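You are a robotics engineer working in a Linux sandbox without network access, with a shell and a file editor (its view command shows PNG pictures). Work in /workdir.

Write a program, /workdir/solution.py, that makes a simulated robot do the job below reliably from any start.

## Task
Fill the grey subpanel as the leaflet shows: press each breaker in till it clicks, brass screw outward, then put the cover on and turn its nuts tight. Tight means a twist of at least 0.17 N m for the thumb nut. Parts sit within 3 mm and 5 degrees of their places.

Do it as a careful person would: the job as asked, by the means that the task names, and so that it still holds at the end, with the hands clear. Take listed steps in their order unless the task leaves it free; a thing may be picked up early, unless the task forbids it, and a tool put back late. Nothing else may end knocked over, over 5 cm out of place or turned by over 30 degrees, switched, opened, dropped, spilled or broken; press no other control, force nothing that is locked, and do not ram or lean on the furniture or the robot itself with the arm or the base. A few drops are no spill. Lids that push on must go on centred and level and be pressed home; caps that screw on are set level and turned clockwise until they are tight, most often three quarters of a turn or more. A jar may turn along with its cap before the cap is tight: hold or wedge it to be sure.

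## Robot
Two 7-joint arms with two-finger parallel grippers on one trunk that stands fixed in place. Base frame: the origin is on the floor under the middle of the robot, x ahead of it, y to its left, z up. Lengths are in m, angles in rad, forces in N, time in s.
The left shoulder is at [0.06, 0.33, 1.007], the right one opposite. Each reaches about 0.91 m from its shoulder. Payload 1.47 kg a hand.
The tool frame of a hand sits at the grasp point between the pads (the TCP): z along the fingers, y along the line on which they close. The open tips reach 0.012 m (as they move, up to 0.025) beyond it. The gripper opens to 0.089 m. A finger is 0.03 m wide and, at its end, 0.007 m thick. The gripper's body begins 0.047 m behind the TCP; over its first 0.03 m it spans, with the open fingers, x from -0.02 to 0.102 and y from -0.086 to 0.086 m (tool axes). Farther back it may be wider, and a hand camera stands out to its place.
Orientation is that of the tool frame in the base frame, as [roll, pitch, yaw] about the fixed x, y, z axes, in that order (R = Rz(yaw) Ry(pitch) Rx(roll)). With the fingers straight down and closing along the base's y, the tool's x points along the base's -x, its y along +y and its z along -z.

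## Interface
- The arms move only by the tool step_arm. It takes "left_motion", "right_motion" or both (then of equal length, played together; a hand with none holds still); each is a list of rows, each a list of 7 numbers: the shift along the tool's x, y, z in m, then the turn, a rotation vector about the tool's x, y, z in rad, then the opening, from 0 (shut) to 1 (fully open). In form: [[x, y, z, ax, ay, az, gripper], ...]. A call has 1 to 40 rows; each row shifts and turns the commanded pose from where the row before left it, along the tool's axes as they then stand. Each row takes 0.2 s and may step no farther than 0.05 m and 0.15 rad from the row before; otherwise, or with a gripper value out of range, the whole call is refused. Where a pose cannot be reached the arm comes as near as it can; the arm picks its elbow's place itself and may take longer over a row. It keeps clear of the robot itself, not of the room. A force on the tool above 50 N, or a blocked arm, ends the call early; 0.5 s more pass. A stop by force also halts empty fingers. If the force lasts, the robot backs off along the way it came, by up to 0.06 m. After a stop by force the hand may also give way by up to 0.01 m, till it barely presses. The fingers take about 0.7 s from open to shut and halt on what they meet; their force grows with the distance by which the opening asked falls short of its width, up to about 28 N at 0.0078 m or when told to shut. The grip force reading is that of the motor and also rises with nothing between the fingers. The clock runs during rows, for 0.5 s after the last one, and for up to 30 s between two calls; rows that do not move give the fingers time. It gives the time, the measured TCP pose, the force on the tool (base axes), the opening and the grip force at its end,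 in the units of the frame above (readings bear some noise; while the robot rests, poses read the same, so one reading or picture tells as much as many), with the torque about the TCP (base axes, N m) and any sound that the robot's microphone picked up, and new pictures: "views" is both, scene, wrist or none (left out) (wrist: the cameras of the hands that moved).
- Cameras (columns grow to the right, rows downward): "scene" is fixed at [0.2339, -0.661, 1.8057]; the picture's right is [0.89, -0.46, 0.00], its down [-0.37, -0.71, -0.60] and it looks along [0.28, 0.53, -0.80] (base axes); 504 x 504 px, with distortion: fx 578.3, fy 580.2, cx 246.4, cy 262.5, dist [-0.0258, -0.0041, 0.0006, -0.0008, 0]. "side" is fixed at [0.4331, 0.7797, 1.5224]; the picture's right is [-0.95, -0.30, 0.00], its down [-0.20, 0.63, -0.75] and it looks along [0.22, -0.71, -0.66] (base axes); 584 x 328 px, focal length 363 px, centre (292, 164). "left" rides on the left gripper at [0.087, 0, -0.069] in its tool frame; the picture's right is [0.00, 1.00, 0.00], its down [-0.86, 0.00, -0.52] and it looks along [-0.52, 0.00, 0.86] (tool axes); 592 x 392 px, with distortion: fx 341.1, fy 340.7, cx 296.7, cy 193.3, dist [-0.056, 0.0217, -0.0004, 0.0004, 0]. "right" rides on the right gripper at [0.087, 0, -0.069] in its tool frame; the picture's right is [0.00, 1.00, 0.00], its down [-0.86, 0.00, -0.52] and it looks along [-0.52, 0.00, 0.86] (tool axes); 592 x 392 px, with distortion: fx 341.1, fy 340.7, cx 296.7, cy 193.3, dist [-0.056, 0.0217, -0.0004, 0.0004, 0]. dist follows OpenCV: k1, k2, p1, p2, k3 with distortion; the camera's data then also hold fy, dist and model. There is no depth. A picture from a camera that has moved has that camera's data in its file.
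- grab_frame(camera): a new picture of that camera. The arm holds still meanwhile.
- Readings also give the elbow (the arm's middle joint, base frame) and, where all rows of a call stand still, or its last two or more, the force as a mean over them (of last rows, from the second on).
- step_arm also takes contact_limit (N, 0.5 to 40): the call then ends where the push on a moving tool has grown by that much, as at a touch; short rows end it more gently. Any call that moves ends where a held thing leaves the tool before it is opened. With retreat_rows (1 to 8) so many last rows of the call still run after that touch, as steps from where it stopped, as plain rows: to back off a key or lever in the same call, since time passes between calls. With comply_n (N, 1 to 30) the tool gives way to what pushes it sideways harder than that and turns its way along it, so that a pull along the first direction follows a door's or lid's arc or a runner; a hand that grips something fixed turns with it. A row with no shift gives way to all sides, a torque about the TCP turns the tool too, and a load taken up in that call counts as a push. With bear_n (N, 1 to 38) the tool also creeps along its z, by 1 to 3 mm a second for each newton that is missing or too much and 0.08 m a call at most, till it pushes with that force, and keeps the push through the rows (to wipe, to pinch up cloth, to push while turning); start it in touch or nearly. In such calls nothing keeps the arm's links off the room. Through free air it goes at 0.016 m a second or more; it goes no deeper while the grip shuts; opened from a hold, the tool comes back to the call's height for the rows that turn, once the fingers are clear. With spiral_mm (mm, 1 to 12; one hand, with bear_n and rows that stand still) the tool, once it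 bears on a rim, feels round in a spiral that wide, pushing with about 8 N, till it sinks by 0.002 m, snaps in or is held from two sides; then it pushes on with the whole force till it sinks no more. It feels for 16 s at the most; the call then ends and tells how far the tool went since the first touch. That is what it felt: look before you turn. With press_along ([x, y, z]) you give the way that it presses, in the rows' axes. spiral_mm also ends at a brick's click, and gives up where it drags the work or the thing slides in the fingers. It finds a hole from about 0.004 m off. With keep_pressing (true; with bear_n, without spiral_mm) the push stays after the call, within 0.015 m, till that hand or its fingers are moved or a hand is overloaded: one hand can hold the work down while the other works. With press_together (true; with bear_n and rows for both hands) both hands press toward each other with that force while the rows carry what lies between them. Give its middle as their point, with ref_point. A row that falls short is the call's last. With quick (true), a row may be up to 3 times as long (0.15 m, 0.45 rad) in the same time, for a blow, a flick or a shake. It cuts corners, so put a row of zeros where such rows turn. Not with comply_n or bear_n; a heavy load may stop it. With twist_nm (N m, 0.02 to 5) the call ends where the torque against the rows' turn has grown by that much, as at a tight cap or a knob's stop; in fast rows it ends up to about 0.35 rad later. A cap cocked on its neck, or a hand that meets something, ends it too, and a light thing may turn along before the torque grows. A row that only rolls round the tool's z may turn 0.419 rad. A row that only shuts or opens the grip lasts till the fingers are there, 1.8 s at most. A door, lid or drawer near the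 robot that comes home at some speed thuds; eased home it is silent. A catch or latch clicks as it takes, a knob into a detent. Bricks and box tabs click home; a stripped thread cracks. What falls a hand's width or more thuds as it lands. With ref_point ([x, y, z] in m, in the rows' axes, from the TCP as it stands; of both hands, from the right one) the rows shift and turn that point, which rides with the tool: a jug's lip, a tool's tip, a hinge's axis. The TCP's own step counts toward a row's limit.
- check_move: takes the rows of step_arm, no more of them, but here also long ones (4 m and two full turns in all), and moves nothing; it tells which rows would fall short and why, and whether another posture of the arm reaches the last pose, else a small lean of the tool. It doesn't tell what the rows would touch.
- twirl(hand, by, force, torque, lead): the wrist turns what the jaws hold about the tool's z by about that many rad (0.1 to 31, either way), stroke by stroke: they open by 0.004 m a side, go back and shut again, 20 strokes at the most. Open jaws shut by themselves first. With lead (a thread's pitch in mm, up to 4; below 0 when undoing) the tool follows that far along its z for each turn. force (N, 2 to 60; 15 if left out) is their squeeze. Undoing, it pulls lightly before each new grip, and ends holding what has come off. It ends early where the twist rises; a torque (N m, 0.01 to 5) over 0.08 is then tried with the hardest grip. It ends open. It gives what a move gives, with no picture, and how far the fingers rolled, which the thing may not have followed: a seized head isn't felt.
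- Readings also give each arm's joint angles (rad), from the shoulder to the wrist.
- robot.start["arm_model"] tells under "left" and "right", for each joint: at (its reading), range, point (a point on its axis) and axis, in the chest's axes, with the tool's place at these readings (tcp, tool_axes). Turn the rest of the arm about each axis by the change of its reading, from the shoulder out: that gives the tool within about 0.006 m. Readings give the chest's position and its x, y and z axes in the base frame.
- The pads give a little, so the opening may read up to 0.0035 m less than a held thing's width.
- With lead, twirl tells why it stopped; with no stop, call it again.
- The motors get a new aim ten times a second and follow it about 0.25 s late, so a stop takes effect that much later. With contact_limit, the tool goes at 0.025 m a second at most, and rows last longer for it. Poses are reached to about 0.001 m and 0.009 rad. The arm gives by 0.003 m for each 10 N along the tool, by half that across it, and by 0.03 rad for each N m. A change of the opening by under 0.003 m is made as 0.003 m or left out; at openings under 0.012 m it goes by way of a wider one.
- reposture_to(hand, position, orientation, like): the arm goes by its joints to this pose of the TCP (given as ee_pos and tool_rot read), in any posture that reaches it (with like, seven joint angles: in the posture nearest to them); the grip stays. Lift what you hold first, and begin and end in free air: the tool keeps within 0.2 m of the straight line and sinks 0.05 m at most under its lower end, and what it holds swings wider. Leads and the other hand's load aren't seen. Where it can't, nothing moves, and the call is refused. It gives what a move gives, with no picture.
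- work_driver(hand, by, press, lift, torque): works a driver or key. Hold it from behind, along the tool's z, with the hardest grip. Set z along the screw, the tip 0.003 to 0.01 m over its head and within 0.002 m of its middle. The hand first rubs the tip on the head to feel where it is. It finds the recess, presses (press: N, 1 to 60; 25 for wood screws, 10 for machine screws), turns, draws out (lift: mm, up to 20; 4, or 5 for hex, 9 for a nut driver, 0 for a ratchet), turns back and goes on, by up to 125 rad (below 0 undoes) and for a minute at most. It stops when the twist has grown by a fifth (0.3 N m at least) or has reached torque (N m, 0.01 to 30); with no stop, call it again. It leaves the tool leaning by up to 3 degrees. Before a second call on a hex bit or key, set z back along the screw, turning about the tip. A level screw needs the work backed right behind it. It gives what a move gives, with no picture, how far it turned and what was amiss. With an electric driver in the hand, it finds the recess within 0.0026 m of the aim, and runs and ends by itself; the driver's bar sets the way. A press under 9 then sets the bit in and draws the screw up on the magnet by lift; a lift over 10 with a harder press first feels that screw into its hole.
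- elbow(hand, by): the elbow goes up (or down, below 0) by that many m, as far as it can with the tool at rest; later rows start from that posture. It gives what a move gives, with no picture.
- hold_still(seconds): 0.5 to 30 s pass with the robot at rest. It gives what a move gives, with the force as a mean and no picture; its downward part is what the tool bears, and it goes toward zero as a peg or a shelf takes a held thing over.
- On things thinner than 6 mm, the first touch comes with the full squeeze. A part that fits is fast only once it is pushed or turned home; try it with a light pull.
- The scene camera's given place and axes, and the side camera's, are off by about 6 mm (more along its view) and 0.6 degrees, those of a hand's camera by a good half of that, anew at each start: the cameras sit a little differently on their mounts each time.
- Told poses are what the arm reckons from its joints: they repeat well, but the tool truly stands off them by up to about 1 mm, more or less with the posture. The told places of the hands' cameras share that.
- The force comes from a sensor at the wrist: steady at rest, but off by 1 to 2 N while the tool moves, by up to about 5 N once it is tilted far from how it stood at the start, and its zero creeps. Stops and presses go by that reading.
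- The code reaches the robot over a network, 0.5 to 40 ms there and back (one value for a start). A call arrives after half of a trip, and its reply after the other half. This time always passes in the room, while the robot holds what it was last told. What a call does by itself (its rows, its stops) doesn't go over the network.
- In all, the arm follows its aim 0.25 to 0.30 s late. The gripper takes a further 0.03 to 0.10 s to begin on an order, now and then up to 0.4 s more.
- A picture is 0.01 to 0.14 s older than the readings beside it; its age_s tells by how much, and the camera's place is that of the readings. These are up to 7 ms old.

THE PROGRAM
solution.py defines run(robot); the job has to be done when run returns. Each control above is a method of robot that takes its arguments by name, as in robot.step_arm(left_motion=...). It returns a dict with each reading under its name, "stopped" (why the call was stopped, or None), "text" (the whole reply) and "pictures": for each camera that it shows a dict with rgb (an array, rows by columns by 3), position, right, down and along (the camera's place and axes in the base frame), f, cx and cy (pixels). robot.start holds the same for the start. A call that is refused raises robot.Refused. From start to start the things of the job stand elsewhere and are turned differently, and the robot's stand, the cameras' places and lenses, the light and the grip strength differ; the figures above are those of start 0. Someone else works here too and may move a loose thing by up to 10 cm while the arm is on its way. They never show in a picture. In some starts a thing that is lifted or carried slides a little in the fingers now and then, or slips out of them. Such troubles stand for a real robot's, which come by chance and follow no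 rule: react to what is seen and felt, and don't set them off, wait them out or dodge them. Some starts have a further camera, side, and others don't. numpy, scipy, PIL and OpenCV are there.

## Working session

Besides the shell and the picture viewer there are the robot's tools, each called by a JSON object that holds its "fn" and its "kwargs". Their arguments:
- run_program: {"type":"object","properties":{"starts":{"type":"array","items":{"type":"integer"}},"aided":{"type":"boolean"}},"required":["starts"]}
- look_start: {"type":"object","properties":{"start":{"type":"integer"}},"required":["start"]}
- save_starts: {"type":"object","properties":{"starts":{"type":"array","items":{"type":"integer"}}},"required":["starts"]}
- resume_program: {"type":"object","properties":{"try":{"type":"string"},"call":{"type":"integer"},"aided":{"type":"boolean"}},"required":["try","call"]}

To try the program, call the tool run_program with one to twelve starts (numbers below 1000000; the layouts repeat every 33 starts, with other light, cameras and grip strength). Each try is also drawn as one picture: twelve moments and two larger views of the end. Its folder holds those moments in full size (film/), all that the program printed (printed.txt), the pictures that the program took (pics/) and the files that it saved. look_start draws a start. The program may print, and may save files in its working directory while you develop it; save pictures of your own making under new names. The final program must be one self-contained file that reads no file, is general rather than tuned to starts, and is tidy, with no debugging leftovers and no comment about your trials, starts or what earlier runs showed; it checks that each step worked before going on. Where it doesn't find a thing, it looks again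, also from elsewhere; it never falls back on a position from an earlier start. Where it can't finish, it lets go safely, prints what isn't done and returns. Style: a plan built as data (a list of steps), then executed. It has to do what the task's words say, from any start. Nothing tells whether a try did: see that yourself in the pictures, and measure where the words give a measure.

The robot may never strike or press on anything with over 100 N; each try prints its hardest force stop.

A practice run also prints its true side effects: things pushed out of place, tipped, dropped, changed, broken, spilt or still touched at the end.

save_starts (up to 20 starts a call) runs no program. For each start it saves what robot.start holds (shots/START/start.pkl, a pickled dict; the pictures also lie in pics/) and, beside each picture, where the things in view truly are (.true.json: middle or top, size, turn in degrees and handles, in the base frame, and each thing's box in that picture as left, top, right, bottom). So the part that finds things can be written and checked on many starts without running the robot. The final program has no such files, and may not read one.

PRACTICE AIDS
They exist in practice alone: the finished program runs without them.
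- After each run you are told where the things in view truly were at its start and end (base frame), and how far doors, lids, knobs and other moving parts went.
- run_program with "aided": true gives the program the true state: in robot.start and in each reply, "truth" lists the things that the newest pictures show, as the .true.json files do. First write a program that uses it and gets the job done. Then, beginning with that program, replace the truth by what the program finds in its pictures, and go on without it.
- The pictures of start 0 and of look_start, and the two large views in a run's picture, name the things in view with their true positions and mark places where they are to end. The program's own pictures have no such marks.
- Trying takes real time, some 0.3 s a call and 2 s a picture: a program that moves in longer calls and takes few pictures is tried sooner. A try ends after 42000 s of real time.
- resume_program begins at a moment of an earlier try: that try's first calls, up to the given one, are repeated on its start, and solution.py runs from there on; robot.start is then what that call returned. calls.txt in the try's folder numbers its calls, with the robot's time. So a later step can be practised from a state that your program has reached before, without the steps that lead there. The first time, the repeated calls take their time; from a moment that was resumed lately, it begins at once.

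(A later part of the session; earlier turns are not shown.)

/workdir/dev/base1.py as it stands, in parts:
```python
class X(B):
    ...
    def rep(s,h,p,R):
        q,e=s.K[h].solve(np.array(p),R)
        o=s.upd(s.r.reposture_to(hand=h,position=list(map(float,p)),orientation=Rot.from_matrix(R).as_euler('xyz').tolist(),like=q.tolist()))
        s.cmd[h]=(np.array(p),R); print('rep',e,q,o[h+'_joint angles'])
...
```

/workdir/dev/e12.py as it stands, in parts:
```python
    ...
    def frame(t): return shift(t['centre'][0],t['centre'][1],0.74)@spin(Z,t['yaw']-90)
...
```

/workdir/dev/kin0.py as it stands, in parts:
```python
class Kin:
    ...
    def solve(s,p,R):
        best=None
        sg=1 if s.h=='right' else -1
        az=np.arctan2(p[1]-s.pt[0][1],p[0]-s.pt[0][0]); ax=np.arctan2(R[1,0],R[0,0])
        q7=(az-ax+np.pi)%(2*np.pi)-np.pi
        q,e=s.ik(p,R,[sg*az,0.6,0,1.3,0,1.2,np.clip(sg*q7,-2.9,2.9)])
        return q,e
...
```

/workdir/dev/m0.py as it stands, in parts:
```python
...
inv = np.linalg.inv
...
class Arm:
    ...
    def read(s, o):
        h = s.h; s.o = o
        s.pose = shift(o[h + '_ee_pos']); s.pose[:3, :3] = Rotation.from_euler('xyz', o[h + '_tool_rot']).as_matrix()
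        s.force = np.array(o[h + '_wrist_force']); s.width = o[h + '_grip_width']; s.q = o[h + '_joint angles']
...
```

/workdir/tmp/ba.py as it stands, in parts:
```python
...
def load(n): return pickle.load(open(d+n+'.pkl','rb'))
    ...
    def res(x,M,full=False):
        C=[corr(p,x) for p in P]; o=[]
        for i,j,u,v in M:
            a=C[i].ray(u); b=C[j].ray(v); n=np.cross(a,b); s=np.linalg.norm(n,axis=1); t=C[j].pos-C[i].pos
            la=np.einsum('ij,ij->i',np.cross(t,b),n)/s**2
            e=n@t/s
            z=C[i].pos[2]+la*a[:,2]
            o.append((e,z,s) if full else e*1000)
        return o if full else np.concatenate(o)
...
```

View /workdir/tmp/a.png

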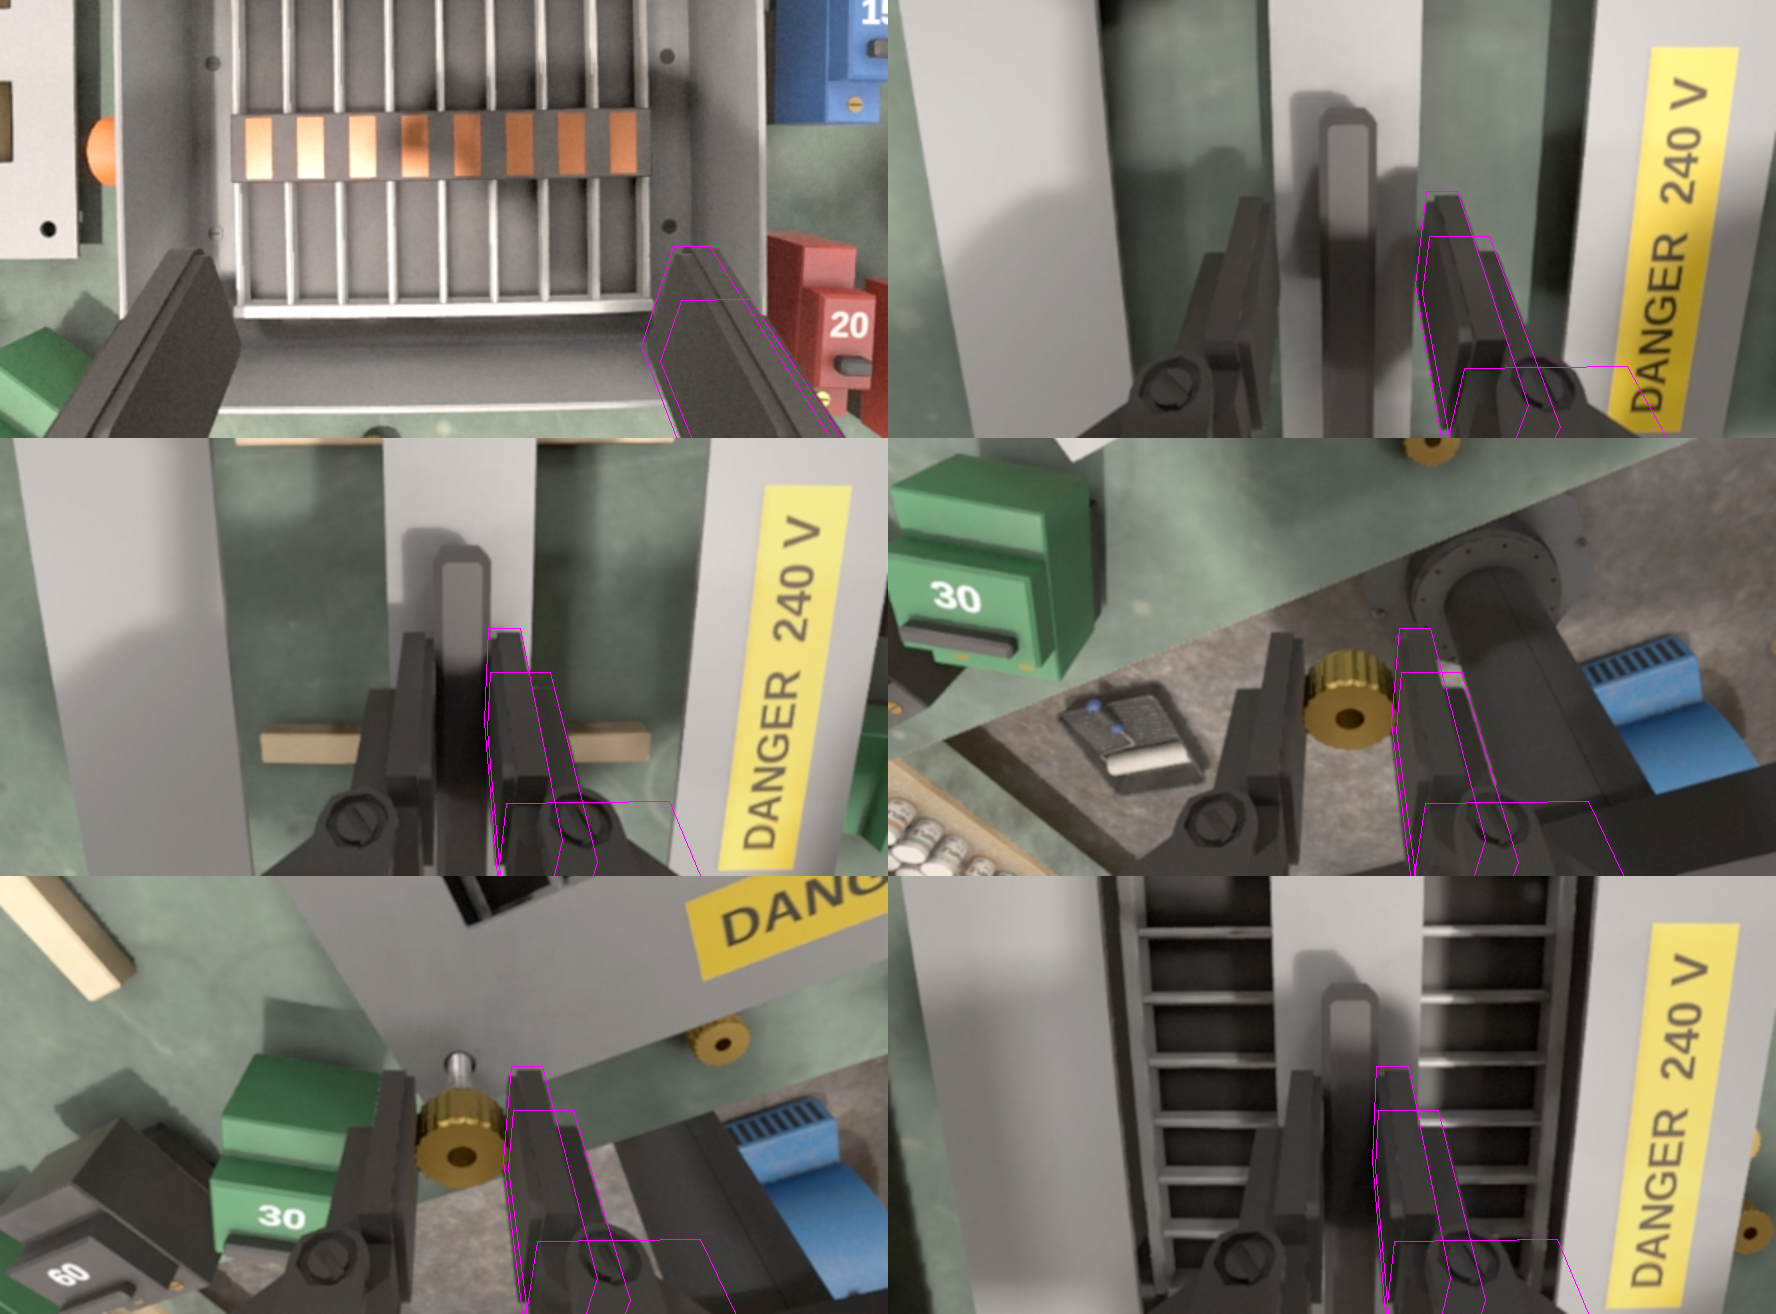

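```bash
mkdir -p /workdir/src; cd /workdir/src; cat > a_geometry.py <<'EOF'
"""Fill the subpanel as its leaflet shows, put the cover on and turn the thumb nuts tight.

Every thing is a few convex solids. The hand cameras are calibrated on the panel, things are found and
followed by fitting their edges to the pictures, and grasps are chosen by reach and clearance. The job is
the list PLAN; each step is carried out, checked and, if need be, put right before the next one begins.
"""
import itertools
from dataclasses import dataclass
from functools import cached_property

import cv2
import numpy as np
from numpy.linalg import inv, norm
from scipy.spatial import ConvexHull
from scipy.spatial.transform import Rotation

MM = 0.001
X, Y, Z = np.eye(3)


# ---------------------------------------------------------------- poses (4 x 4, metres and degrees)

def shift(*xyz):
    pose = np.eye(4)
    pose[:3, 3] = np.ravel(xyz)
    return pose


def spin(axis, degrees=1.0):
    pose = np.eye(4)
    pose[:3, :3] = Rotation.from_rotvec(np.radians(degrees) * np.asarray(axis)).as_matrix()
    return pose


def up(pose, height):
    return shift(0, 0, height) @ pose


def place(pose, points):
    return np.asarray(points) @ pose[:3, :3].T + pose[:3, 3]


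def nudge(pose, step, pivot):
    """Shift a pose by step[:3] and turn it about the pivot by step[3:] (radians)."""
    return shift(pivot + step[:3]) @ spin(np.degrees(step[3:])) @ shift(-pivot) @ pose


def offset(pose, goal, point=(0, 0, 0)):
    """The shift of a point and the turn (radians) that take a pose to the goal."""
    turn = Rotation.from_matrix(goal[:3, :3] @ pose[:3, :3].T).as_rotvec()
    return np.r_[place(goal, point) - place(pose, point), turn]


def heading(pose):
    return np.degrees(np.arctan2(pose[1, 0], pose[0, 0]))


def tilt(pose):
    return np.degrees(np.arccos(np.clip(pose[2, 2], -1, 1)))


def grid(*axes):
    return np.array(list(itertools.product(*map(np.atleast_1d, axes))), float)


# ---------------------------------------------------------------- shapes (given in millimetres)

# Colour of a surface: mean and spread of log(red / green), log(blue / green) and log(brightness).
TINTS = {
    "red": ((0.92, -0.15, 4.5), (0.25, 0.17, 1.5)),
    "blue": ((-0.33, 0.38, 4.5), (0.17, 0.17, 1.5)),
    "green": ((-0.48, -0.43, 4.4), (0.16, 0.16, 1.5)),
    "white": ((0.04, -0.09, 5.4), (0.10, 0.13, 0.65)),
    "black": ((0.06, -0.06, 3.7), (0.09, 0.13, 0.6)),
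    "grey": ((0.03, -0.05, 5.0), (0.09, 0.13, 0.6)),
    "brass": ((0.17, -0.72, 5.0), (0.17, 0.28, 1.0)),
    "copper": ((0.52, -0.50, 4.8), (0.17, 0.25, 1.0)),
}
GAZES = Rotation.random(300, random_state=1).apply(Z)


def box(xs, ys, zs, bevel=0):
    """A box whose top edges may be bevelled."""
    if not bevel:
        return grid(xs, ys, zs)
    inset = np.array([bevel, -bevel])
    return np.vstack([grid(xs, ys, (zs[0], zs[1] - bevel)), grid(xs + inset, ys + inset, zs[1])])


def ring(x, y, radius, zs, sides=12):
    angles = np.arange(sides) * 2 * np.pi / sides
    return np.array([(x + radius * np.cos(a), y + radius * np.sin(a), z) for a in angles for z in np.atleast_1d(zs)])


def both(half):
    return np.array([-half, half])


class Shape:
    """Convex solids and flat marks on them, with sample points on their edges and probes of their colours."""

    def __init__(self, solids, marks=(), probes=(), step=3):
        hulls = [ConvexHull(solid * MM) for solid in solids]
        faces = [np.unique(hull.equations.round(6), axis=0) for hull in hulls]
        self.planes = np.array([np.resize(f, (max(map(len, faces)), 4)) for f in faces])
        self.corners = np.vstack(solids) * MM
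        self.centre = (self.corners.min(0) + self.corners.max(0)) / 2
        self.radius = norm(self.corners - self.centre, axis=1).max()

        lines = []
        for hull in hulls:
            for i, k in itertools.product(range(len(hull.simplices)), range(3)):
                j = hull.neighbors[i, k]
                normals = hull.equations[[i, j], :3]
                if j > i and normals[0] @ normals[1] < 0.995:
                    lines.append((*hull.points[np.delete(hull.simplices[i], k)], normals))
        for mark in marks:
            outline = mark[ConvexHull(mark[:, :2]).vertices] * MM
            lines += [(a, b, np.array([Z, -Z])) for a, b in zip(outline, np.roll(outline, 1, 0))]
        samples = []
        for a, b, normals in lines:
            length = norm(b - a)
            if length > 4 * MM or abs(b - a)[2] < 1e-6:
                count = max(1, round(length / (step * MM)))
                samples += [(a + (b - a) * (k + 0.5) / count, (b - a) / length, normals) for k in range(count)]
        points, tangents, normals = map(np.array, zip(*samples))
        outside = self.depth(points) < 0.1 * MM
        self.points, self.tangents, self.normals = points[outside], tangents[outside], normals[outside]
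        self.sharp = np.einsum("ij,ij->i", self.normals[:, 0], self.normals[:, 1]) < 0.8
        self.probes = np.vstack([np.zeros((0, 3))] + [p for _, p in probes]) * MM
        self.tints = np.array([list(TINTS).index(name) for name, p in probes for _ in p], int)

    def depth(self, points):
        """How deep each point lies in the shape; below zero outside."""
        return -(np.tensordot(points, self.planes[..., :3], (-1, -1)) + self.planes[..., 3]).max(-1).min(-1)

    def hides(self, points, eye):
        start = np.tensordot(points, self.planes[..., :3], (-1, -1)) + self.planes[..., 3] + 0.1 * MM
        slope = self.planes[..., :3] @ eye + self.planes[..., 3] + 0.1 * MM - start
        cut = -start / np.where(np.abs(slope) < 1e-12, 1e-12, slope)
        enter = np.where(slope < 0, cut, 0).max(-1).clip(min=0)
        leave = np.where(slope >= 0, cut, 1).min(-1).clip(max=1)
        return (enter < leave).any(-1)

    def shows(self, eye, which=slice(None)):
        """Which edge samples make an edge for an eye in the shape's own frame."""
        points = self.points[which]
        facing = np.einsum("ijk,ik->ij", self.normals[which], eye - points) > 0
        return np.where(self.sharp[which], facing.any(1), facing[:, 0] != facing[:, 1]) & ~self.hides(points, eye)

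    @cached_property
    def sketch(self):
        """A few edge samples and the probes, and which of them show along each of the GAZES."""
        eyes = self.centre + 0.25 * GAZES
        some = np.random.default_rng(0).permutation(len(self.points))[:int(120 + 1000 * self.radius)]
        shown = np.array([np.r_[self.shows(eye, some), ~self.hides(self.probes, eye)] for eye in eyes])
        points = np.vstack([self.points[some], self.probes]) - self.centre
        return points.astype(np.float32), self.tangents[some].astype(np.float32), shown


PITCH = 25.4
NOSE_TOP = 64.2
RIM = 62.5
STUD_TOP = 76.5
STUDS = grid(both(95.25), both(120), 0)
COVER_THICK = 3
NUT_RADIUS, NUT_TALL = 11, 15


def breaker_shape(tint, poles):
    """Origin under the middle, x toward the brass screw."""
    half = poles * PITCH / 2 - 0.3
    middles = (np.arange(poles) - (poles - 1) / 2) * PITCH
    across = both(half - 6)
    solids = [box((-22, 38), y + both(10.4), (0, 15)) for y in middles]
    solids += [box(both(38), both(half), (15, 51)),
               box(both(20), both(half - 0.3), (51, NOSE_TOP), 1.35),
               box((4.7, 11.5), both(half - 6), (NOSE_TOP, 70.7), 1)]
    probes = [(tint, grid((-33, -25), across, 51)), (tint, grid((-17, 1, 16), across, NOSE_TOP)),
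              (tint, grid((-30, -10, 10, 30), both(half), (22, 44))), (tint, grid(both(10), both(half), 57)),
              (tint, grid(both(38), across, (20, 46))), (tint, grid(-30, across, 15)),
              ("black", grid(8, across * (0.2 + 0.3 * poles), 70.7)), ("black", grid(8, both(half - 6), 67.5)),
              ("black", grid((-14, 8, 30), both(half - 2), 7)), ("black", grid((-14, 8, 30), across, 0)),
              ("brass", grid(29 + both(1.5), middles, 51))]
    return Shape(solids, [ring(29, y, 3.4, 51, 8) for y in middles], probes)


def panel_shape():
    """Origin under the middle, the cable gland on the +y wall."""
    slots = (np.arange(8) - 3.5) * PITCH
    solids = [box(both(110), both(135), (0, 10)), box(both(16.65), both(102.9), (0, 22.6))]
    for side in (-1, 1):
        xs = side * np.array([15, 79])
        for y in (np.arange(9) - 4) * PITCH:
            solids.append(np.vstack([grid(xs, y + both(1.76), (0, 18.5)), grid(xs, y, 22.6)]))
        solids += [box(side * np.array([78, 84.1]), both(103.9), (0, 21)),
                   box(side * np.array([107, 110]), both(135), (0, RIM)),
                   box(both(109.7), side * np.array([132, 135]), (0, RIM))]
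    for x, y, _ in STUDS:
        solids += [box(np.sign(x) * np.array([82.6, 109]), np.sign(y) * np.array([107.6, 134]), (RIM - 3, RIM)),
                   ring(x, y, 3, (RIM, STUD_TOP))]
    solids.append(ring(0, 35, 16, (135, 156))[:, [0, 2, 1]])
    probes = [("copper", grid(both(8), slots, 22.6)), ("black", grid(0, slots[1:] - PITCH / 2, 22.6)),
              ("copper", grid((-5, 0, 5), (140, 146, 152), 51)), ("grey", grid(both(87), both(112), RIM))]
    return Shape(solids, [grid(both(15), y + both(6.4), 22.6) for y in slots], probes, step=6)


def cover_shape():
    """Origin under the middle of the plate, the yellow label at -x."""
    plate = (0, COVER_THICK)
    solids = [box(both(18.3), both(135), plate), box(both(6), both(42), (15.4, 27), 1.5)]
    for side in (-1, 1):
        solids += [box(side * np.array([60.4, 110]), both(135), plate),
                   box(both(110), side * np.array([102.6, 135]), plate),
                   box(both(5), side * np.array([30, 40]), (COVER_THICK, 16))]
    marks = [ring(x, y, 4.25, COVER_THICK) for x, y, _ in STUDS] + [grid((-96.9, -74.6), both(55.6), COVER_THICK)]
    probes = [("grey", grid((-103, -68, -13, 13, 68, 103), (-110, -70, 70, 110), COVER_THICK)),
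              ("grey", grid((70, 85, 100), (-40, 0, 40), COVER_THICK)), ("black", grid(0, (-30, -10, 10, 30), 27)),
              ("brass", grid((-94, -78), np.linspace(-50, 50, 6), COVER_THICK))]
    return Shape(solids, marks, probes, step=5)


def nut_shape():
    """Origin under the middle."""
    probes = [("brass", ring(0, 0, 7, (0, NUT_TALL), 6)), ("brass", ring(0, 0, NUT_RADIUS, NUT_TALL / 2, 6))]
    return Shape([ring(0, 0, NUT_RADIUS, (0, NUT_TALL), 24)], [ring(0, 0, 3.25, z) for z in (0, NUT_TALL)], probes)


POLES = {"main": 2, "double": 2, "red": 1, "blue": 1, "white": 1}
SHAPES = {kind: breaker_shape({"main": "black", "double": "green"}.get(kind, kind), poles)
          for kind, poles in POLES.items()}
SHAPES.update(panel=panel_shape(), cover=cover_shape(), nut=nut_shape())


@dataclass(eq=False)
class Thing:
    kind: str
    pose: np.ndarray
    fitted: bool = False

    @property
    def shape(self):
        return SHAPES[self.kind]

    @property
    def centre(self):
        return place(self.pose, self.shape.centre)

    def depth(self, points):
        return self.shape.depth(place(inv(self.pose), points))


# ---------------------------------------------------------------- the gripper

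FULLY_OPEN = 0.0888
CAMERA = np.array([0.087, 0, -0.069])
GAZE = np.array([-0.516, 0, 0.857])
DOWN = spin(X, 180)
PAD_HALF = 0.015


def tip(width):
    """How far the finger tips reach beyond the TCP at an opening."""
    return 0.025 - 0.013 * (max(width - 0.014, 0) / 0.075) ** 2.3


def finger_boxes(width):
    """Pad, backing, knuckle and link of both fingers, as ranges along the tool's axes."""
    parts = [(15, (0, 7), (0, 42)), (9, (0, 13), (9, 50)), (12, (3, 22), (37, 70)), (12, (8, 45), (52, 72))]
    return [(both(half) * MM, side * (width / 2 + np.array(out) * MM), tip(width) - np.array(back) * MM)
            for side in (-1, 1) for half, out, back in parts]


EOF
cat > b_vision.py <<'EOF'
# ---------------------------------------------------------------- vision

BINS = 8
FLAT = np.array([0.01, 0.01, 0.0003, 0.002, 0.002, 0.2])
FREE = np.array([0.01, 0.01, 0.01, 0.2, 0.2, 0.2])


class View:
    """An undistorted picture of a hand camera. The mount, shared by its pictures, corrects the told pose."""

    def __init__(self, picture, mount, tool, width):
        self.mount, self.tool = mount, tool
        self.told = shift(picture["position"])
        axes = np.array([picture[name] for name in ("right", "down", "along")]).T
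        self.told[:3, :3] = Rotation.from_matrix(axes).as_matrix()
        self.focal = np.array([picture["f"], picture.get("fy", picture["f"])])
        self.middle = np.array([picture["cx"], picture["cy"]])
        lens = np.array([[self.focal[0], 0, self.middle[0]], [0, self.focal[1], self.middle[1]], [0, 0, 1]])
        rgb = np.asarray(picture["rgb"], np.float32)
        self.size = np.array(rgb.shape[1::-1])
        maps = cv2.initUndistortRectifyMap(lens, np.array(picture.get("dist", np.zeros(5)), float), None, lens,
                                           tuple(self.size), cv2.CV_32FC1)
        rgb = cv2.remap(rgb, *maps, cv2.INTER_CUBIC, borderMode=cv2.BORDER_REPLICATE)
        self.rgb = cv2.GaussianBlur(rgb.clip(0, 255), (0, 0), 0.6)
        self.fingers = [place(tool, grid(*ranges)) for ranges in finger_boxes(width)]

    @property
    def pose(self):
        return self.told @ self.mount

    @property
    def eye(self):
        return self.pose[:3, 3]

    def project(self, points):
        local = place(inv(self.pose), points)
        return local[..., :2] / local[..., 2:].clip(min=0.01) * self.focal + self.middle

    def pixels(self, uv):
        u, v = np.moveaxis((uv + 0.5).clip(0, self.size - 1).astype(int), -1, 0)
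        return v, u

    @cached_property
    def clear(self):
        """The pixels that show neither the fingers nor the picture's border."""
        mask = np.zeros(self.rgb.shape[:2], np.uint8)
        mask[1:-1, 1:-1] = 1
        for corners in self.fingers:
            cv2.fillConvexPoly(mask, cv2.convexHull(self.project(corners).astype(np.int32)), 0)
        return cv2.erode(mask, np.ones((7, 7))) > 0

    @cached_property
    def tints(self):
        """For each tint, how well each pixel agrees with it (0 to 1); polished brass may also glare."""
        red, green, blue = np.moveaxis(np.log(self.rgb + 8), -1, 0)
        colour = np.dstack([red - green, blue - green, np.log(self.rgb.mean(-1) + 8)])
        agree = {name: np.exp(-(((colour - np.float32(mean)) / np.float32(spread)) ** 2).sum(-1) ** 2 / 8)
                 for name, (mean, spread) in TINTS.items()}
        agree["brass"] = np.maximum(agree["brass"], 0.8 * (self.rgb[..., :2].min(-1) > 235))
        return np.array(list(agree.values()), np.float16)

    @cached_property
    def gaps(self):
        """For each direction, how many pixels away the nearest edge of that direction is."""
        level = cv2.GaussianBlur(100 * np.log(self.rgb + 30), (0, 0), 0.8)
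        dx, dy = (cv2.Sobel(level, cv2.CV_32F, *order) for order in ((1, 0), (0, 1)))
        edges = cv2.Canny(dx.astype(np.int16), dy.astype(np.int16), 12, 24, L2gradient=True) > 0
        along = np.arctan2(2 * (dx * dy).sum(-1), (dx ** 2 - dy ** 2).sum(-1)) / 2 + np.pi / 2
        apart = (along * BINS / np.pi - np.arange(BINS)[:, None, None] + BINS / 2) % BINS - BINS / 2
        return np.array([cv2.distanceTransform(np.uint8(~edges | (np.abs(a) > 0.8)), cv2.DIST_L2, 3).clip(max=99)
                         for a in apart], np.float16)

    def sees(self, points, others=()):
        seen = self.clear[self.pixels(self.project(points))]
        for other in others:
            if seen.any() and norm(other.centre - points.mean(0)) < 0.15 + other.shape.radius:
                back = inv(other.pose)
                seen[seen] = ~other.shape.hides(place(back, points[seen]), place(back, self.eye))
        return seen

    def match(self, thing, others, reach):
        """Look across each visible edge sample of a thing for the picture's edge.

        Gives the samples (in the thing's frame), their normals in the picture, the found edges' places
        along those normals, and a weight that is zero where nothing was found.
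        """
        shape = thing.shape
        which = np.flatnonzero(shape.shows(place(inv(thing.pose), self.eye)))
        which = which[self.sees(place(thing.pose, shape.points[which]), others)]
        points = shape.points[which]
        if not len(which):
            return points, np.zeros((0, 2)), np.zeros(0), np.zeros(0)
        uv = self.project(place(thing.pose, points))
        along = self.project(place(thing.pose, points + 1e-4 * shape.tangents[which])) - uv
        along /= norm(along, axis=1, keepdims=True) + 1e-12
        normal = along[:, ::-1] * [1, -1]
        steps = np.arange(-reach - 1, reach + 1.01, 0.5)
        profile = 0
        for aside in (-1.5, 0, 1.5):
            at = np.float32((uv + aside * along)[:, None] + normal[:, None] * steps[:, None])
            profile += cv2.remap(self.rgb, at[..., 0], at[..., 1], cv2.INTER_CUBIC, borderMode=cv2.BORDER_REPLICATE)
        slope = norm(profile[:, 2:] - profile[:, :-2], axis=2) / 3
        before, here, after, steps = slope[:, :-2], slope[:, 1:-1], slope[:, 2:], steps[2:-2]
        contrast = here / (profile[:, 2:-2].mean(2) / 3 + 60) * ((here >= after) & (here > before))
        best = np.arange(len(uv)), (np.sqrt(contrast) * np.exp(-(steps / reach) ** 2)).argmax(1)
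        bend = np.minimum(before[best] - 2 * here[best] + after[best], -1e-6)
        found = steps[best[1]] + (0.25 * (before[best] - after[best]) / bend).clip(-0.25, 0.25)
        weight = np.where(contrast[best] > 0.025, (contrast[best] / 0.12).clip(max=1), 0)
        return points, normal, (normal * uv).sum(1) + found, weight

    def misfit(self, pose, match):
        """The matched points, their misses in pixels, and how those grow as the points shift."""
        points, normal, found, _ = match
        points = place(pose, points)
        local = place(inv(self.pose), points)
        across = normal * self.focal / local[:, 2:]
        slope = np.c_[across, -(across * local[:, :2]).sum(1) / local[:, 2]] @ self.pose[:3, :3].T
        return points, (self.project(points) * normal).sum(1) - found, slope


def refine(thing, views, others=(), give=FLAT, reaches=(5, 3, 2, 1.5), calibrate=False):
    """Fit a thing's pose to the pictures' edges, and with calibrate the camera mounts as well.

    give is how far the pose may be expected to shift and turn along the base axes.
    """
    mounts = list({id(view.mount): view.mount for view in views}.values()) if calibrate else []
    stiffness = np.r_[give, np.tile([0.005] * 3 + [0.006] * 3, len(mounts))] ** -2.0
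    first = thing.pose
    for reach in reaches:
        matches = [view.match(thing, others, reach) for view in views]
        for _ in range(3):
            moved = [offset(first, thing.pose, thing.shape.centre)] + [offset(np.eye(4), m) for m in mounts]
            normal, pull = np.diag(stiffness), stiffness * np.concatenate(moved)
            for view, match in zip(views, matches):
                points, miss, slope = view.misfit(thing.pose, match)
                rows = np.c_[slope, np.cross(points - thing.centre, slope)]
                axes = view.pose[:3, :3]
                for mount in mounts:
                    own = np.c_[slope @ axes, np.cross(points - view.eye, slope) @ axes]
                    rows = np.c_[rows, -own * (mount is view.mount)]
                weight = match[3] / (1 + (miss / max(0.4, reach / 3)) ** 2)
                normal += rows.T @ (weight[:, None] * rows)
                pull += rows.T @ (weight * miss)
            steps = -np.linalg.solve(normal, pull).reshape(-1, 6)
            thing.pose = nudge(thing.pose, steps[0], thing.centre)
            for mount, step in zip(mounts, steps[1:]):
                mount[:] = mount @ nudge(np.eye(4), step, np.zeros(3))
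    return thing


def evidence(thing, views, others=()):
    """The shares of a thing's visible edges and colours that the pictures confirm, and the share in view."""
    edges, colours = [], []
    probes = place(thing.pose, thing.shape.probes)
    for view in views:
        match = view.match(thing, others, 2.5)
        edges.append((match[3] > 0) & (np.abs(view.misfit(thing.pose, match)[1]) < 1.2))
        seen = view.sees(probes, [thing, *others])
        colours.append(view.tints[(thing.shape.tints[seen], *view.pixels(view.project(probes[seen])))])
    edges, colours = np.concatenate(edges), np.concatenate(colours).astype(float)
    return edges.sum() / max(len(edges), 1), colours.sum() / max(len(colours), 1), len(edges) / len(thing.shape.points)


def rate(shape, turns, centres, views, slack):
    """Score many poses of a shape at once by the edges and colours that they would explain."""
    if len(turns) > 2000:
        parts = np.array_split(np.arange(len(turns)), len(turns) // 2000 + 1)
        return np.concatenate([rate(shape, turns[k], centres[k], views, slack) for k in parts])
    points, tangents, shown = shape.sketch
    count = len(tangents)
    total = np.zeros(len(turns))
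    for view in views:
        near = np.flatnonzero((np.abs(view.project(centres) - view.middle) < 0.6 * view.size).all(1))
        axes = np.float32(turns[near].transpose(0, 2, 1) @ view.pose[:3, :3])
        origin = np.float32(place(inv(view.pose), centres[near]))
        local = points @ axes + origin[:, None]
        depth = local[..., 2:].clip(min=0.02)
        ray = local[..., :2] / depth
        v, u = view.pixels(ray * np.float32(view.focal) + np.float32(view.middle))
        seen = shown[(np.einsum("hij,hj->hi", axes, -origin) @ GAZES.T).argmax(1)] & view.clear[v, u]
        along = tangents @ axes
        along = along[..., :2] - ray[:, :count] * along[..., 2:]
        bins = np.rint(np.arctan2(along[..., 1], along[..., 0]) * (BINS / np.pi)).astype(int) % BINS
        gap = view.gaps[bins, v[:, :count], u[:, :count]] * depth[:, :count, 0] / np.float32(view.focal[0] * slack)
        total[near] += (seen[:, :count] * (1 / (1 + gap ** 2) - 0.45)).sum(1)
        total[near] += 2 * (seen[:, count:] * (view.tints[shape.tints, v[:, count:], u[:, count:]] - 0.5)).sum(1)
    return total


def search(kind, turns, centres, views, give=FLAT, keep=30):
    """The most promising poses of a kind near the given ones, best first."""
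    shape, chance = SHAPES[kind], np.random.default_rng(0)
    scale = max(1, shape.radius / 0.1)
    order = np.argsort(-rate(shape, turns, centres, views, 4 * MM * scale))[:3000]
    chosen = []
    while len(order) and len(chosen) < keep:
        chosen.append(order[0])
        alike = np.einsum("hij,ij->h", turns[order], turns[order[0]]) > 2.8
        order = order[~alike | (norm(centres[order] - centres[order[0]], axis=1) > 0.012 * scale)]
    if not chosen:
        return []
    turns, centres = turns[chosen], centres[chosen]
    for size in np.geomspace(4 * MM * scale, 0.7 * MM, 9):
        spread = np.minimum(give, np.repeat([size, size / shape.radius], 3))
        steps = chance.normal(size=(len(turns), 50, 6)) * spread * (np.arange(50) > 0)[:, None]
        turned = Rotation.from_rotvec(steps[..., 3:].reshape(-1, 3)).as_matrix() @ turns.repeat(50, 0)
        shifted = (centres[:, None] + steps[..., :3]).reshape(-1, 3)
        scores = rate(shape, turned, shifted, views, size + 0.7 * MM).reshape(-1, 50)
        best = scores.argmax(1) + 50 * np.arange(len(turns))
        turns, centres, scores = turned[best], shifted[best], scores.max(1)
    found = []
    for k in np.argsort(-scores)[:(scores > 0).sum()]:
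        pose = shift(centres[k])
        pose[:3, :3] = turns[k]
        found.append(Thing(kind, pose @ shift(-shape.centre)))
    return found


def likely(kind, centres, views):
    """Those centres at which most pictures show the kind's main colour."""
    tint = np.bincount(SHAPES[kind].tints).argmax()
    votes = np.zeros(len(centres))
    for view in views:
        at = view.pixels(view.project(centres))
        near = cv2.dilate(cv2.blur(np.float32(view.tints[tint]), (5, 5)), np.ones((9, 9)))
        votes += view.clear[at] * (near[at] - 0.4)
    return centres[votes > 0]


def lying(kind, attitudes, spots, level, views, turn_step=15):
    """Turns and centres of a kind that rests at a level on these spots, in any attitude and heading."""
    shape, turns, centres = SHAPES[kind], [], []
    for attitude in attitudes:
        height = level - place(attitude, shape.corners - shape.centre)[:, 2].min()
        there = np.c_[spots, np.full(len(spots), height)]
        there = likely(kind, there, views) if shape.radius < 0.1 else there
        for angle in range(0, 360, turn_step):
            turns.append(np.broadcast_to((spin(Z, angle) @ attitude)[:3, :3], (len(there), 3, 3)))
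            centres.append(there)
    return np.concatenate(turns), np.concatenate(centres)


EOF
cat > ../tmp/off.py <<'EOF'
import sys,pickle,glob,time
exec(open('/workdir/src/a_geometry.py').read()+open('/workdir/src/b_vision.py').read())
np.set_printoptions(precision=2,suppress=True,linewidth=170)
def mk(f,mount,w=FULLY_OPEN):
    p=pickle.load(open(f,'rb')); v=View(p,mount,p['tool'],p.get('width',w)); v.truth=p.get('truth'); return v
def draw(v,things,s=2,others=()):
    im=cv2.resize(v.rgb.astype(np.uint8),None,fx=s,fy=s,interpolation=cv2.INTER_CUBIC)
    for t in things:
        m=v.match(t,[o for o in others if o is not t],2.5)
        if not len(m[0]): continue
        P,miss,_=v.misfit(t.pose,m)
        for u,ok in zip(v.project(P),(m[3]>0)&(abs(miss)<1.2)): cv2.circle(im,tuple(((u+.5)*s-.5).round().astype(int)),1+(s>2),(255,0,255) if ok else (0,255,255),-1)
    return im
def sheet(ims,cols,name='a.png'):
    ims=list(ims)
    while len(ims)%cols: ims.append(ims[0]*0)
    cv2.imwrite('/workdir/tmp/'+name,np.vstack([np.hstack(ims[r:r+cols]) for r in range(0,len(ims),cols)])[...,::-1])
EOF
cat > ../tmp/t1.py <<'EOF'
from off import *
print({k:(len(s.points),len(s.probes),s.planes.shape) for k,s in SHAPES.items()})
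cal={}
for s in range(200,210):
    t0=time.time()
    M={h:np.eye(4) for h in 'lr'}
    V={h+str(i):mk(f'../runs/018_start{s}/{h}{i}.pkl',M[h]) for h in 'lr' for i in range(9)}
    vs=[V['l2'],V['r2']]
    spots=grid(np.arange(0.6,0.82,0.012),np.arange(-0.2,0.2,0.012))
    c=search('panel',*lying('panel',[np.eye(4)],spots,0.74,vs,10),vs,give=np.array([1,1,1,0,0,1.]),keep=8)
    p=c[0]; t1=time.time(); c0=p.pose[:3,3]*1000,heading(p.pose)
    refine(p,list(V.values()),give=np.array([.02,.02,.02,.002,.002,.1]),reaches=(10,7,5,3,2,1.5,1.5),calibrate=True)
    print(s,c0[0].round(),round(c0[1],1),'->',p.pose[:3,3]*1000,round(heading(p.pose),2),round(tilt(p.pose),2),np.array(evidence(p,list(V.values()))),*[(offset(np.eye(4),M[h])*[1000,1000,1000,57.3,57.3,57.3]).round(1) for h in 'lr'],round(t1-t0,1),round(time.time()-t1,1))
    cal[s]=(M,p.pose)
pickle.dump(cal,open('cal.pkl','wb'))
sheet([draw(V['l6'],[p],3)[100:900,200:1700]],1)
EOF
cd ../tmp; python3 t1.py
```

```text
{'main': (776, 60, (5, 10, 4)), 'double': (776, 60, (5, 10, 4)), 'red': (498, 58, (4, 10, 4)), 'blue': (498, 58, (4, 10, 4)), 'white': (498, 58, (4, 10, 4)), 'panel': (3084, 36, (35, 14, 4)), 'cover': (1416, 49, (8, 10, 4)), 'nut': (192, 18, (1, 26, 4))}
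200 [714. -23. 740.] -0.4 -> [714.77 -20.52 739.21] -0.05 0.03 [0.88 0.85 5.02] [ 1.3  2.1  3.1  0.2 -0.4  0.2] [-3.5 -0.7 -1.1  0.1  0.2 -0. ] 2.9 7.0
201 [716. -20. 727.] -0.3 -> [714.48 -20.69 740.53] -0.05 0.07 [0.75 0.76 5.14] [ 3.9 -2.3 -4.2 -0.5  0.2  0. ] [ 0.3 -0.8 -6.6 -0.1 -0.4 -0.2] 2.2 6.8
202 [716. -22. 746.] -0.4 -> [714.86 -19.82 739.7 ] 0.05 0.1 [0.84 0.86 4.98] [-1.7  1.6  6.6 -0.1 -0.  -0.1] [ 1.6  1.8 -6.3  0.4  0.2 -0.4] 1.9 6.7
203 [717. -18. 740.] 0.1 -> [715.51 -20.36 738.89] 0.01 0.08 [0.76 0.75 5.1 ] [-1.  -0.2 -0.9 -0.2  0.1 -0.3] [ 2.5  1.6  0.1 -0.1 -0.1 -0.3] 2.1 6.9
204 [712. -22. 748.] -0.3 -> [714.82 -20.23 740.14] -0.07 0.11 [0.81 0.72 4.95] [-3.6 -1.7  5.3  0.1 -0.  -0.1] [ 1.3 -1.7  0.8 -0.4  0.4  0.6] 2.3 6.8
205 [718. -24. 745.] -0.1 -> [715.19 -20.24 740.54] -0.01 0.07 [0.85 0.78 4.97] [-1.1 -0.7  8.5 -0.3 -0.5  0.5] [-0.8 -0.6 -6.4 -0.  -0.   0.3] 2.2 6.8
206 [714. -15. 738.] -0.0 -> [714.91 -20.53 740.22] -0.06 0.06 [0.85 0.87 5.04] [ 3.5 -1.5 -3.9  0.1  0.2  0.1] [ 3.6  2.4  2.7  0.3  0.  -0. ] 2.2 6.7
207 [715. -19. 735.] -0.1 -> [715.74 -19.7  740.63] 0.03 0.09 [0.8  0.86 5.11] [-1.1 -1.1 -7.5 -0.1  0.2  0. ] [-1.1 -4.4  0.4 -0.4 -0.1  0. ] 2.1 6.9
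208 [719. -23. 740.] -0.2 -> [714.99 -20.02 740.43] -0.05 0.09 [0.86 0.84 4.96] [-3.6  3.8  3.9 -0.1  0.3  0.3] [-2.4  3.   0.6 -0.2 -0.1 -0. ] 2.0 6.8
209 [715. -22. 734.] -0.5 -> [713.77 -21.28 741.42] -0.2 0.19 [0.79 0.81 5.13] [ 1.9 -2.7 -6.5 -0.4 -0.4  0.3] [-2.5  2.4 -4.2  0.2  0.  -0.3] 2.1 6.6
```

View /workdir/tmp/a.png

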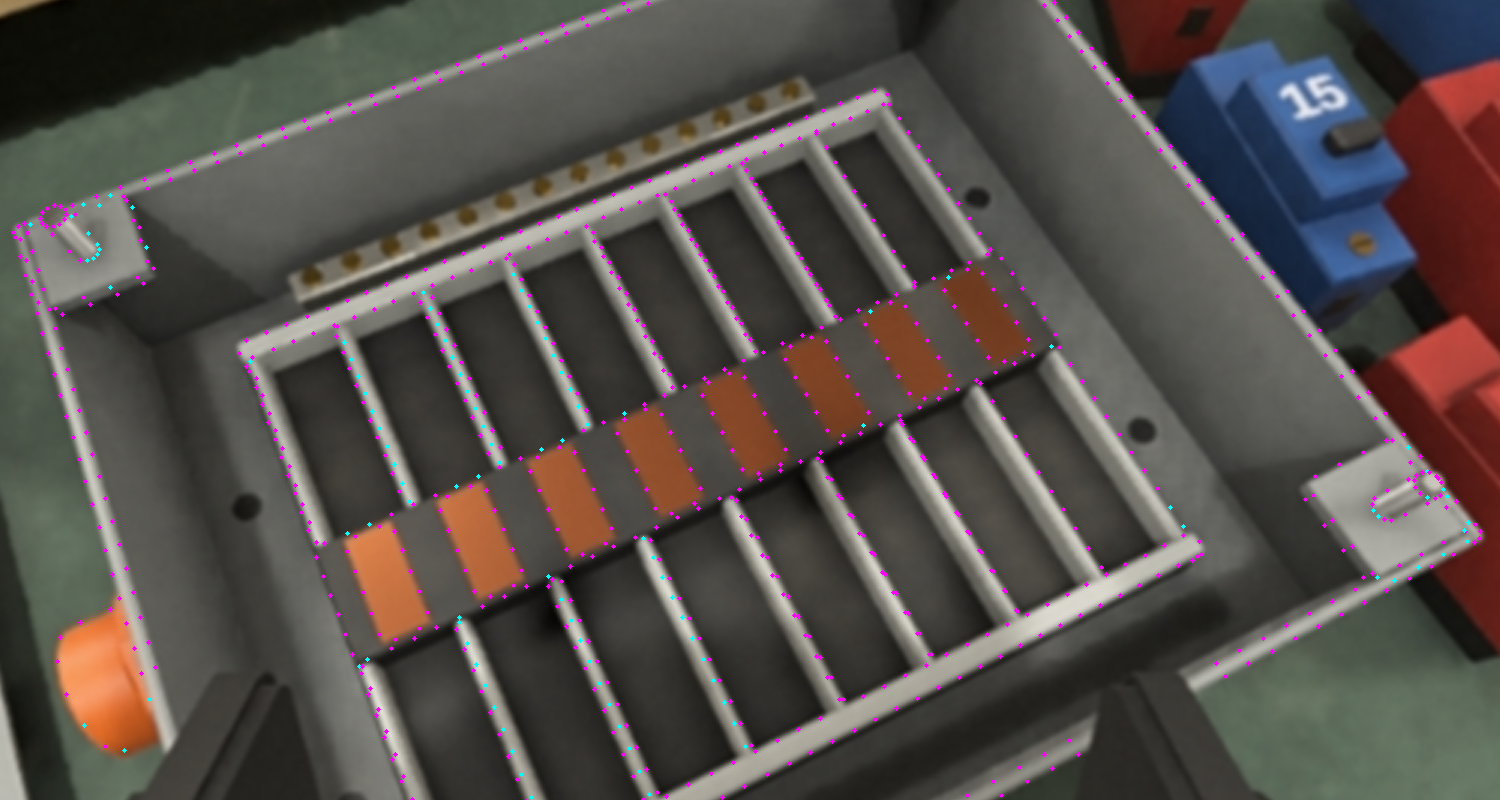

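```bash
cd /workdir/tmp; cat > t2.py <<'EOF'
from off import *
cal=pickle.load(open('cal.pkl','rb'))
NAME={'main':'main breaker','double':'double breaker','red':'red breaker','blue':'blue breaker','white':'white breaker','cover':'panel cover','nut':'thumb nut'}
out={}
for s in map(int,sys.argv[1:]):
    M,P=cal[s]; t0=time.time()
    V={h+str(i):mk(f'../runs/018_start{s}/{h}{i}.pkl',M[h]) for h in 'lr' for i in range(9)}
    truth={(t['name'],*t['centre']):t for v in V.values() for t in v.truth}.values()
    vs=[V[h+str(i)] for h in 'lr' for i in range(4)]
    things=[Thing('panel',P)]; level=P[2,3]
    for kind,n in [('cover',1),('red',4),('blue',4),('double',2),('white',2),('main',1),('nut',4)]:
        st=0.015 if kind=='cover' else 0.006
        spots=grid(np.arange(0.48,0.9,st),np.arange(-0.55,0.55,st))
        spots=spots[(np.abs(spots-P[:2,3])>[0.115,0.14]).any(1)]
        t1=time.time(); H=lying(kind,[np.eye(4)],spots,level+0.014*(kind=='cover'),vs,360 if kind=='nut' else 15)
        c=search(kind,*H,vs,keep=10*n+10); t2=time.time(); rows=[]; got=0
        for t in c:
            if any(o.depth(t.centre[None])[0]>-0.005 for o in things): continue
            refine(t,vs,things); e=evidence(t,vs,things)
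            tr=min([u for u in truth if u['name']==NAME[kind]],key=lambda u:norm(u['centre']-t.centre))
            d=(t.centre-tr['centre'])*1000; a=(heading(t.pose)-tr['yaw']+90+180)%360-180
            if kind=='cover': a=(a+360)%360-180
            rows.append('%s(%.2f %.2f %.1f|%.1f %.1f %.0f)'%('' if got<n else 'X',*e,*d[:2],a*(kind!='nut')))
            got+=1
            if got<=n: things.append(t)
            if got>n: break
        print(s,kind,len(H[0]),'%.1f %.1f'%(t2-t1,time.time()-t2),*rows)
    out[s]=[(t.kind,t.pose) for t in things]
    pickle.dump(out[s],open(f'things{s}.pkl','wb'))
EOF
python3 t2.py 200 201 206 209
```

```text
200 cover 44208 8.2 0.3 (0.85 0.85 2.2|-0.1 -0.5 -0)
200 red 11448 3.1 0.4 (0.91 0.84 1.6|-0.4 -0.0 -0) (0.78 0.75 1.6|0.1 0.5 0) (0.86 0.71 1.7|-0.6 0.0 -0) (0.91 0.77 1.1|-0.1 0.1 -0)
200 blue 10704 2.8 0.4 (0.90 0.82 2.4|-0.1 -0.2 0) (0.83 0.80 2.1|-0.7 -0.6 -0) (0.88 0.70 1.1|-0.5 0.8 0) (0.88 0.72 0.8|-0.5 0.1 0)
200 double 9240 2.5 0.2 (0.87 0.75 1.7|-0.6 -0.5 0) (0.85 0.73 1.2|-0.6 -0.6 -0)
200 white 129168 9.0 0.2 (0.83 0.87 1.5|-0.0 -0.1 0) (0.82 0.86 1.2|-0.1 0.4 -0) X(0.30 0.83 1.1|39.8 -148.4 74)
200 main 38352 3.3 0.1 (0.85 0.55 1.3|-0.2 -0.3 0)
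200 nut 479 1.4 0.2 (0.84 0.82 1.5|-0.5 0.1 0) (0.84 0.77 1.2|14.7 -55.0 0) (0.85 0.76 1.0|-10.8 -51.9 -0) (0.80 0.79 0.7|0.4 -0.0 -0) X(0.00 0.00 0.0|118.0 255.2 -0)
201 cover 44208 8.4 0.3 (0.81 0.84 2.2|0.0 -0.1 -0)
201 red 10608 3.0 0.4 (0.83 0.61 2.1|-0.2 -0.2 0) (0.89 0.63 2.1|-0.9 0.5 0) (0.90 0.74 1.3|-0.9 0.1 -0) (0.86 0.63 1.7|-0.4 -0.0 0)
201 blue 11400 2.8 0.4 (0.85 0.74 2.4|-0.5 -0.3 0) (0.87 0.76 2.5|-0.3 0.1 -0) (0.91 0.82 1.5|-0.4 -0.1 0) (0.82 0.82 1.1|-0.4 -0.1 0)
201 double 8544 2.2 0.2 (0.75 0.66 1.6|0.4 1.5 0) (0.69 0.67 1.2|-0.3 1.2 1)
201 white 122232 8.7 0.2 (0.76 0.84 1.7|-1.1 -0.4 180) (0.86 0.84 1.0|-0.0 0.3 1) X(0.31 0.78 1.1|-34.2 -127.4 49)
201 main 33336 2.9 0.1 (0.72 0.69 1.2|0.3 0.8 1)
201 nut 497 1.5 0.3 (0.85 0.75 1.4|28.2 -147.0 -0) (0.70 0.75 1.3|-1.2 0.9 -0) (0.79 0.63 1.4|-0.7 -81.1 0) (0.81 0.79 0.7|-0.2 -0.2 0) X(0.00 0.00 0.0|123.0 277.2 -0)
206 cover 44208 8.1 0.3 (0.85 0.87 2.2|0.4 -0.6 -0)
206 red 11472 3.2 0.4 (0.80 0.82 2.2|0.4 0.2 -0) (0.84 0.74 1.9|0.1 -0.8 -0) (0.80 0.72 2.1|0.0 0.0 0) (0.75 0.73 1.4|-0.1 -0.3 0)
206 blue 10896 2.9 0.4 (0.82 0.78 2.5|0.2 -0.5 0) (0.76 0.75 2.4|0.0 -0.7 0) (0.80 0.83 1.2|0.4 0.1 0) (0.79 0.75 0.7|-0.2 -0.8 -0)
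206 double 9096 2.2 0.2 (0.83 0.71 1.6|-0.1 -0.1 0) (0.88 0.75 1.3|0.4 0.2 -0)
206 white 117144 7.9 0.2 (0.75 0.82 1.8|0.1 -0.8 -0) (0.80 0.88 1.5|0.1 -0.2 -0)
206 main 79128 6.1 0.2 (0.79 0.82 0.9|0.2 -0.3 -0) X(0.37 0.76 0.5|-53.9 0.9 180)
206 nut 353 1.5 0.2 (0.82 0.79 1.4|0.1 0.1 -0) (0.85 0.78 1.2|-29.8 -59.4 0) (0.84 0.80 1.1|-16.9 -161.2 0) (0.83 0.76 0.6|-0.5 0.1 -0) X(0.00 0.00 0.0|131.7 227.3 -0)
209 cover 44208 7.9 0.4 (0.84 0.86 2.2|0.4 -1.9 -0) X(0.50 0.73 1.8|0.6 61.2 -0)
209 red 11208 3.1 0.4 (0.78 0.73 2.5|-1.3 -0.4 -0) (0.77 0.69 2.1|-2.0 -1.3 -0) (0.80 0.72 1.7|-1.8 -0.1 -0) (0.82 0.80 1.4|-1.6 -0.9 -1)
209 blue 10584 2.5 0.4 (0.73 0.76 2.2|-1.9 -0.4 -0) (0.82 0.80 1.4|-2.2 -0.7 0) (0.78 0.70 2.0|-2.1 -0.8 -0) (0.84 0.90 0.9|-2.4 -0.3 0)
209 double 8928 2.3 0.2 (0.79 0.66 2.0|0.2 -1.8 -1) (0.81 0.67 1.3|1.2 -0.9 -1)
209 white 120264 8.2 0.2 (0.76 0.87 1.8|-2.2 -0.2 0) (0.66 0.91 1.2|-1.9 -0.2 -1) X(0.39 0.66 0.9|-44.1 873.3 -64)
209 main 43104 3.8 0.1 (0.88 0.72 1.2|0.0 -0.4 0)
209 nut 484 1.4 0.2 (0.82 0.71 1.5|-19.0 -92.1 0) (0.81 0.73 1.2|-0.8 -0.6 -0) (0.80 0.74 1.1|-17.3 -43.1 -0) (0.77 0.74 0.6|-1.0 -1.2 0) X(0.00 0.00 0.0|126.5 294.4 -0)
```

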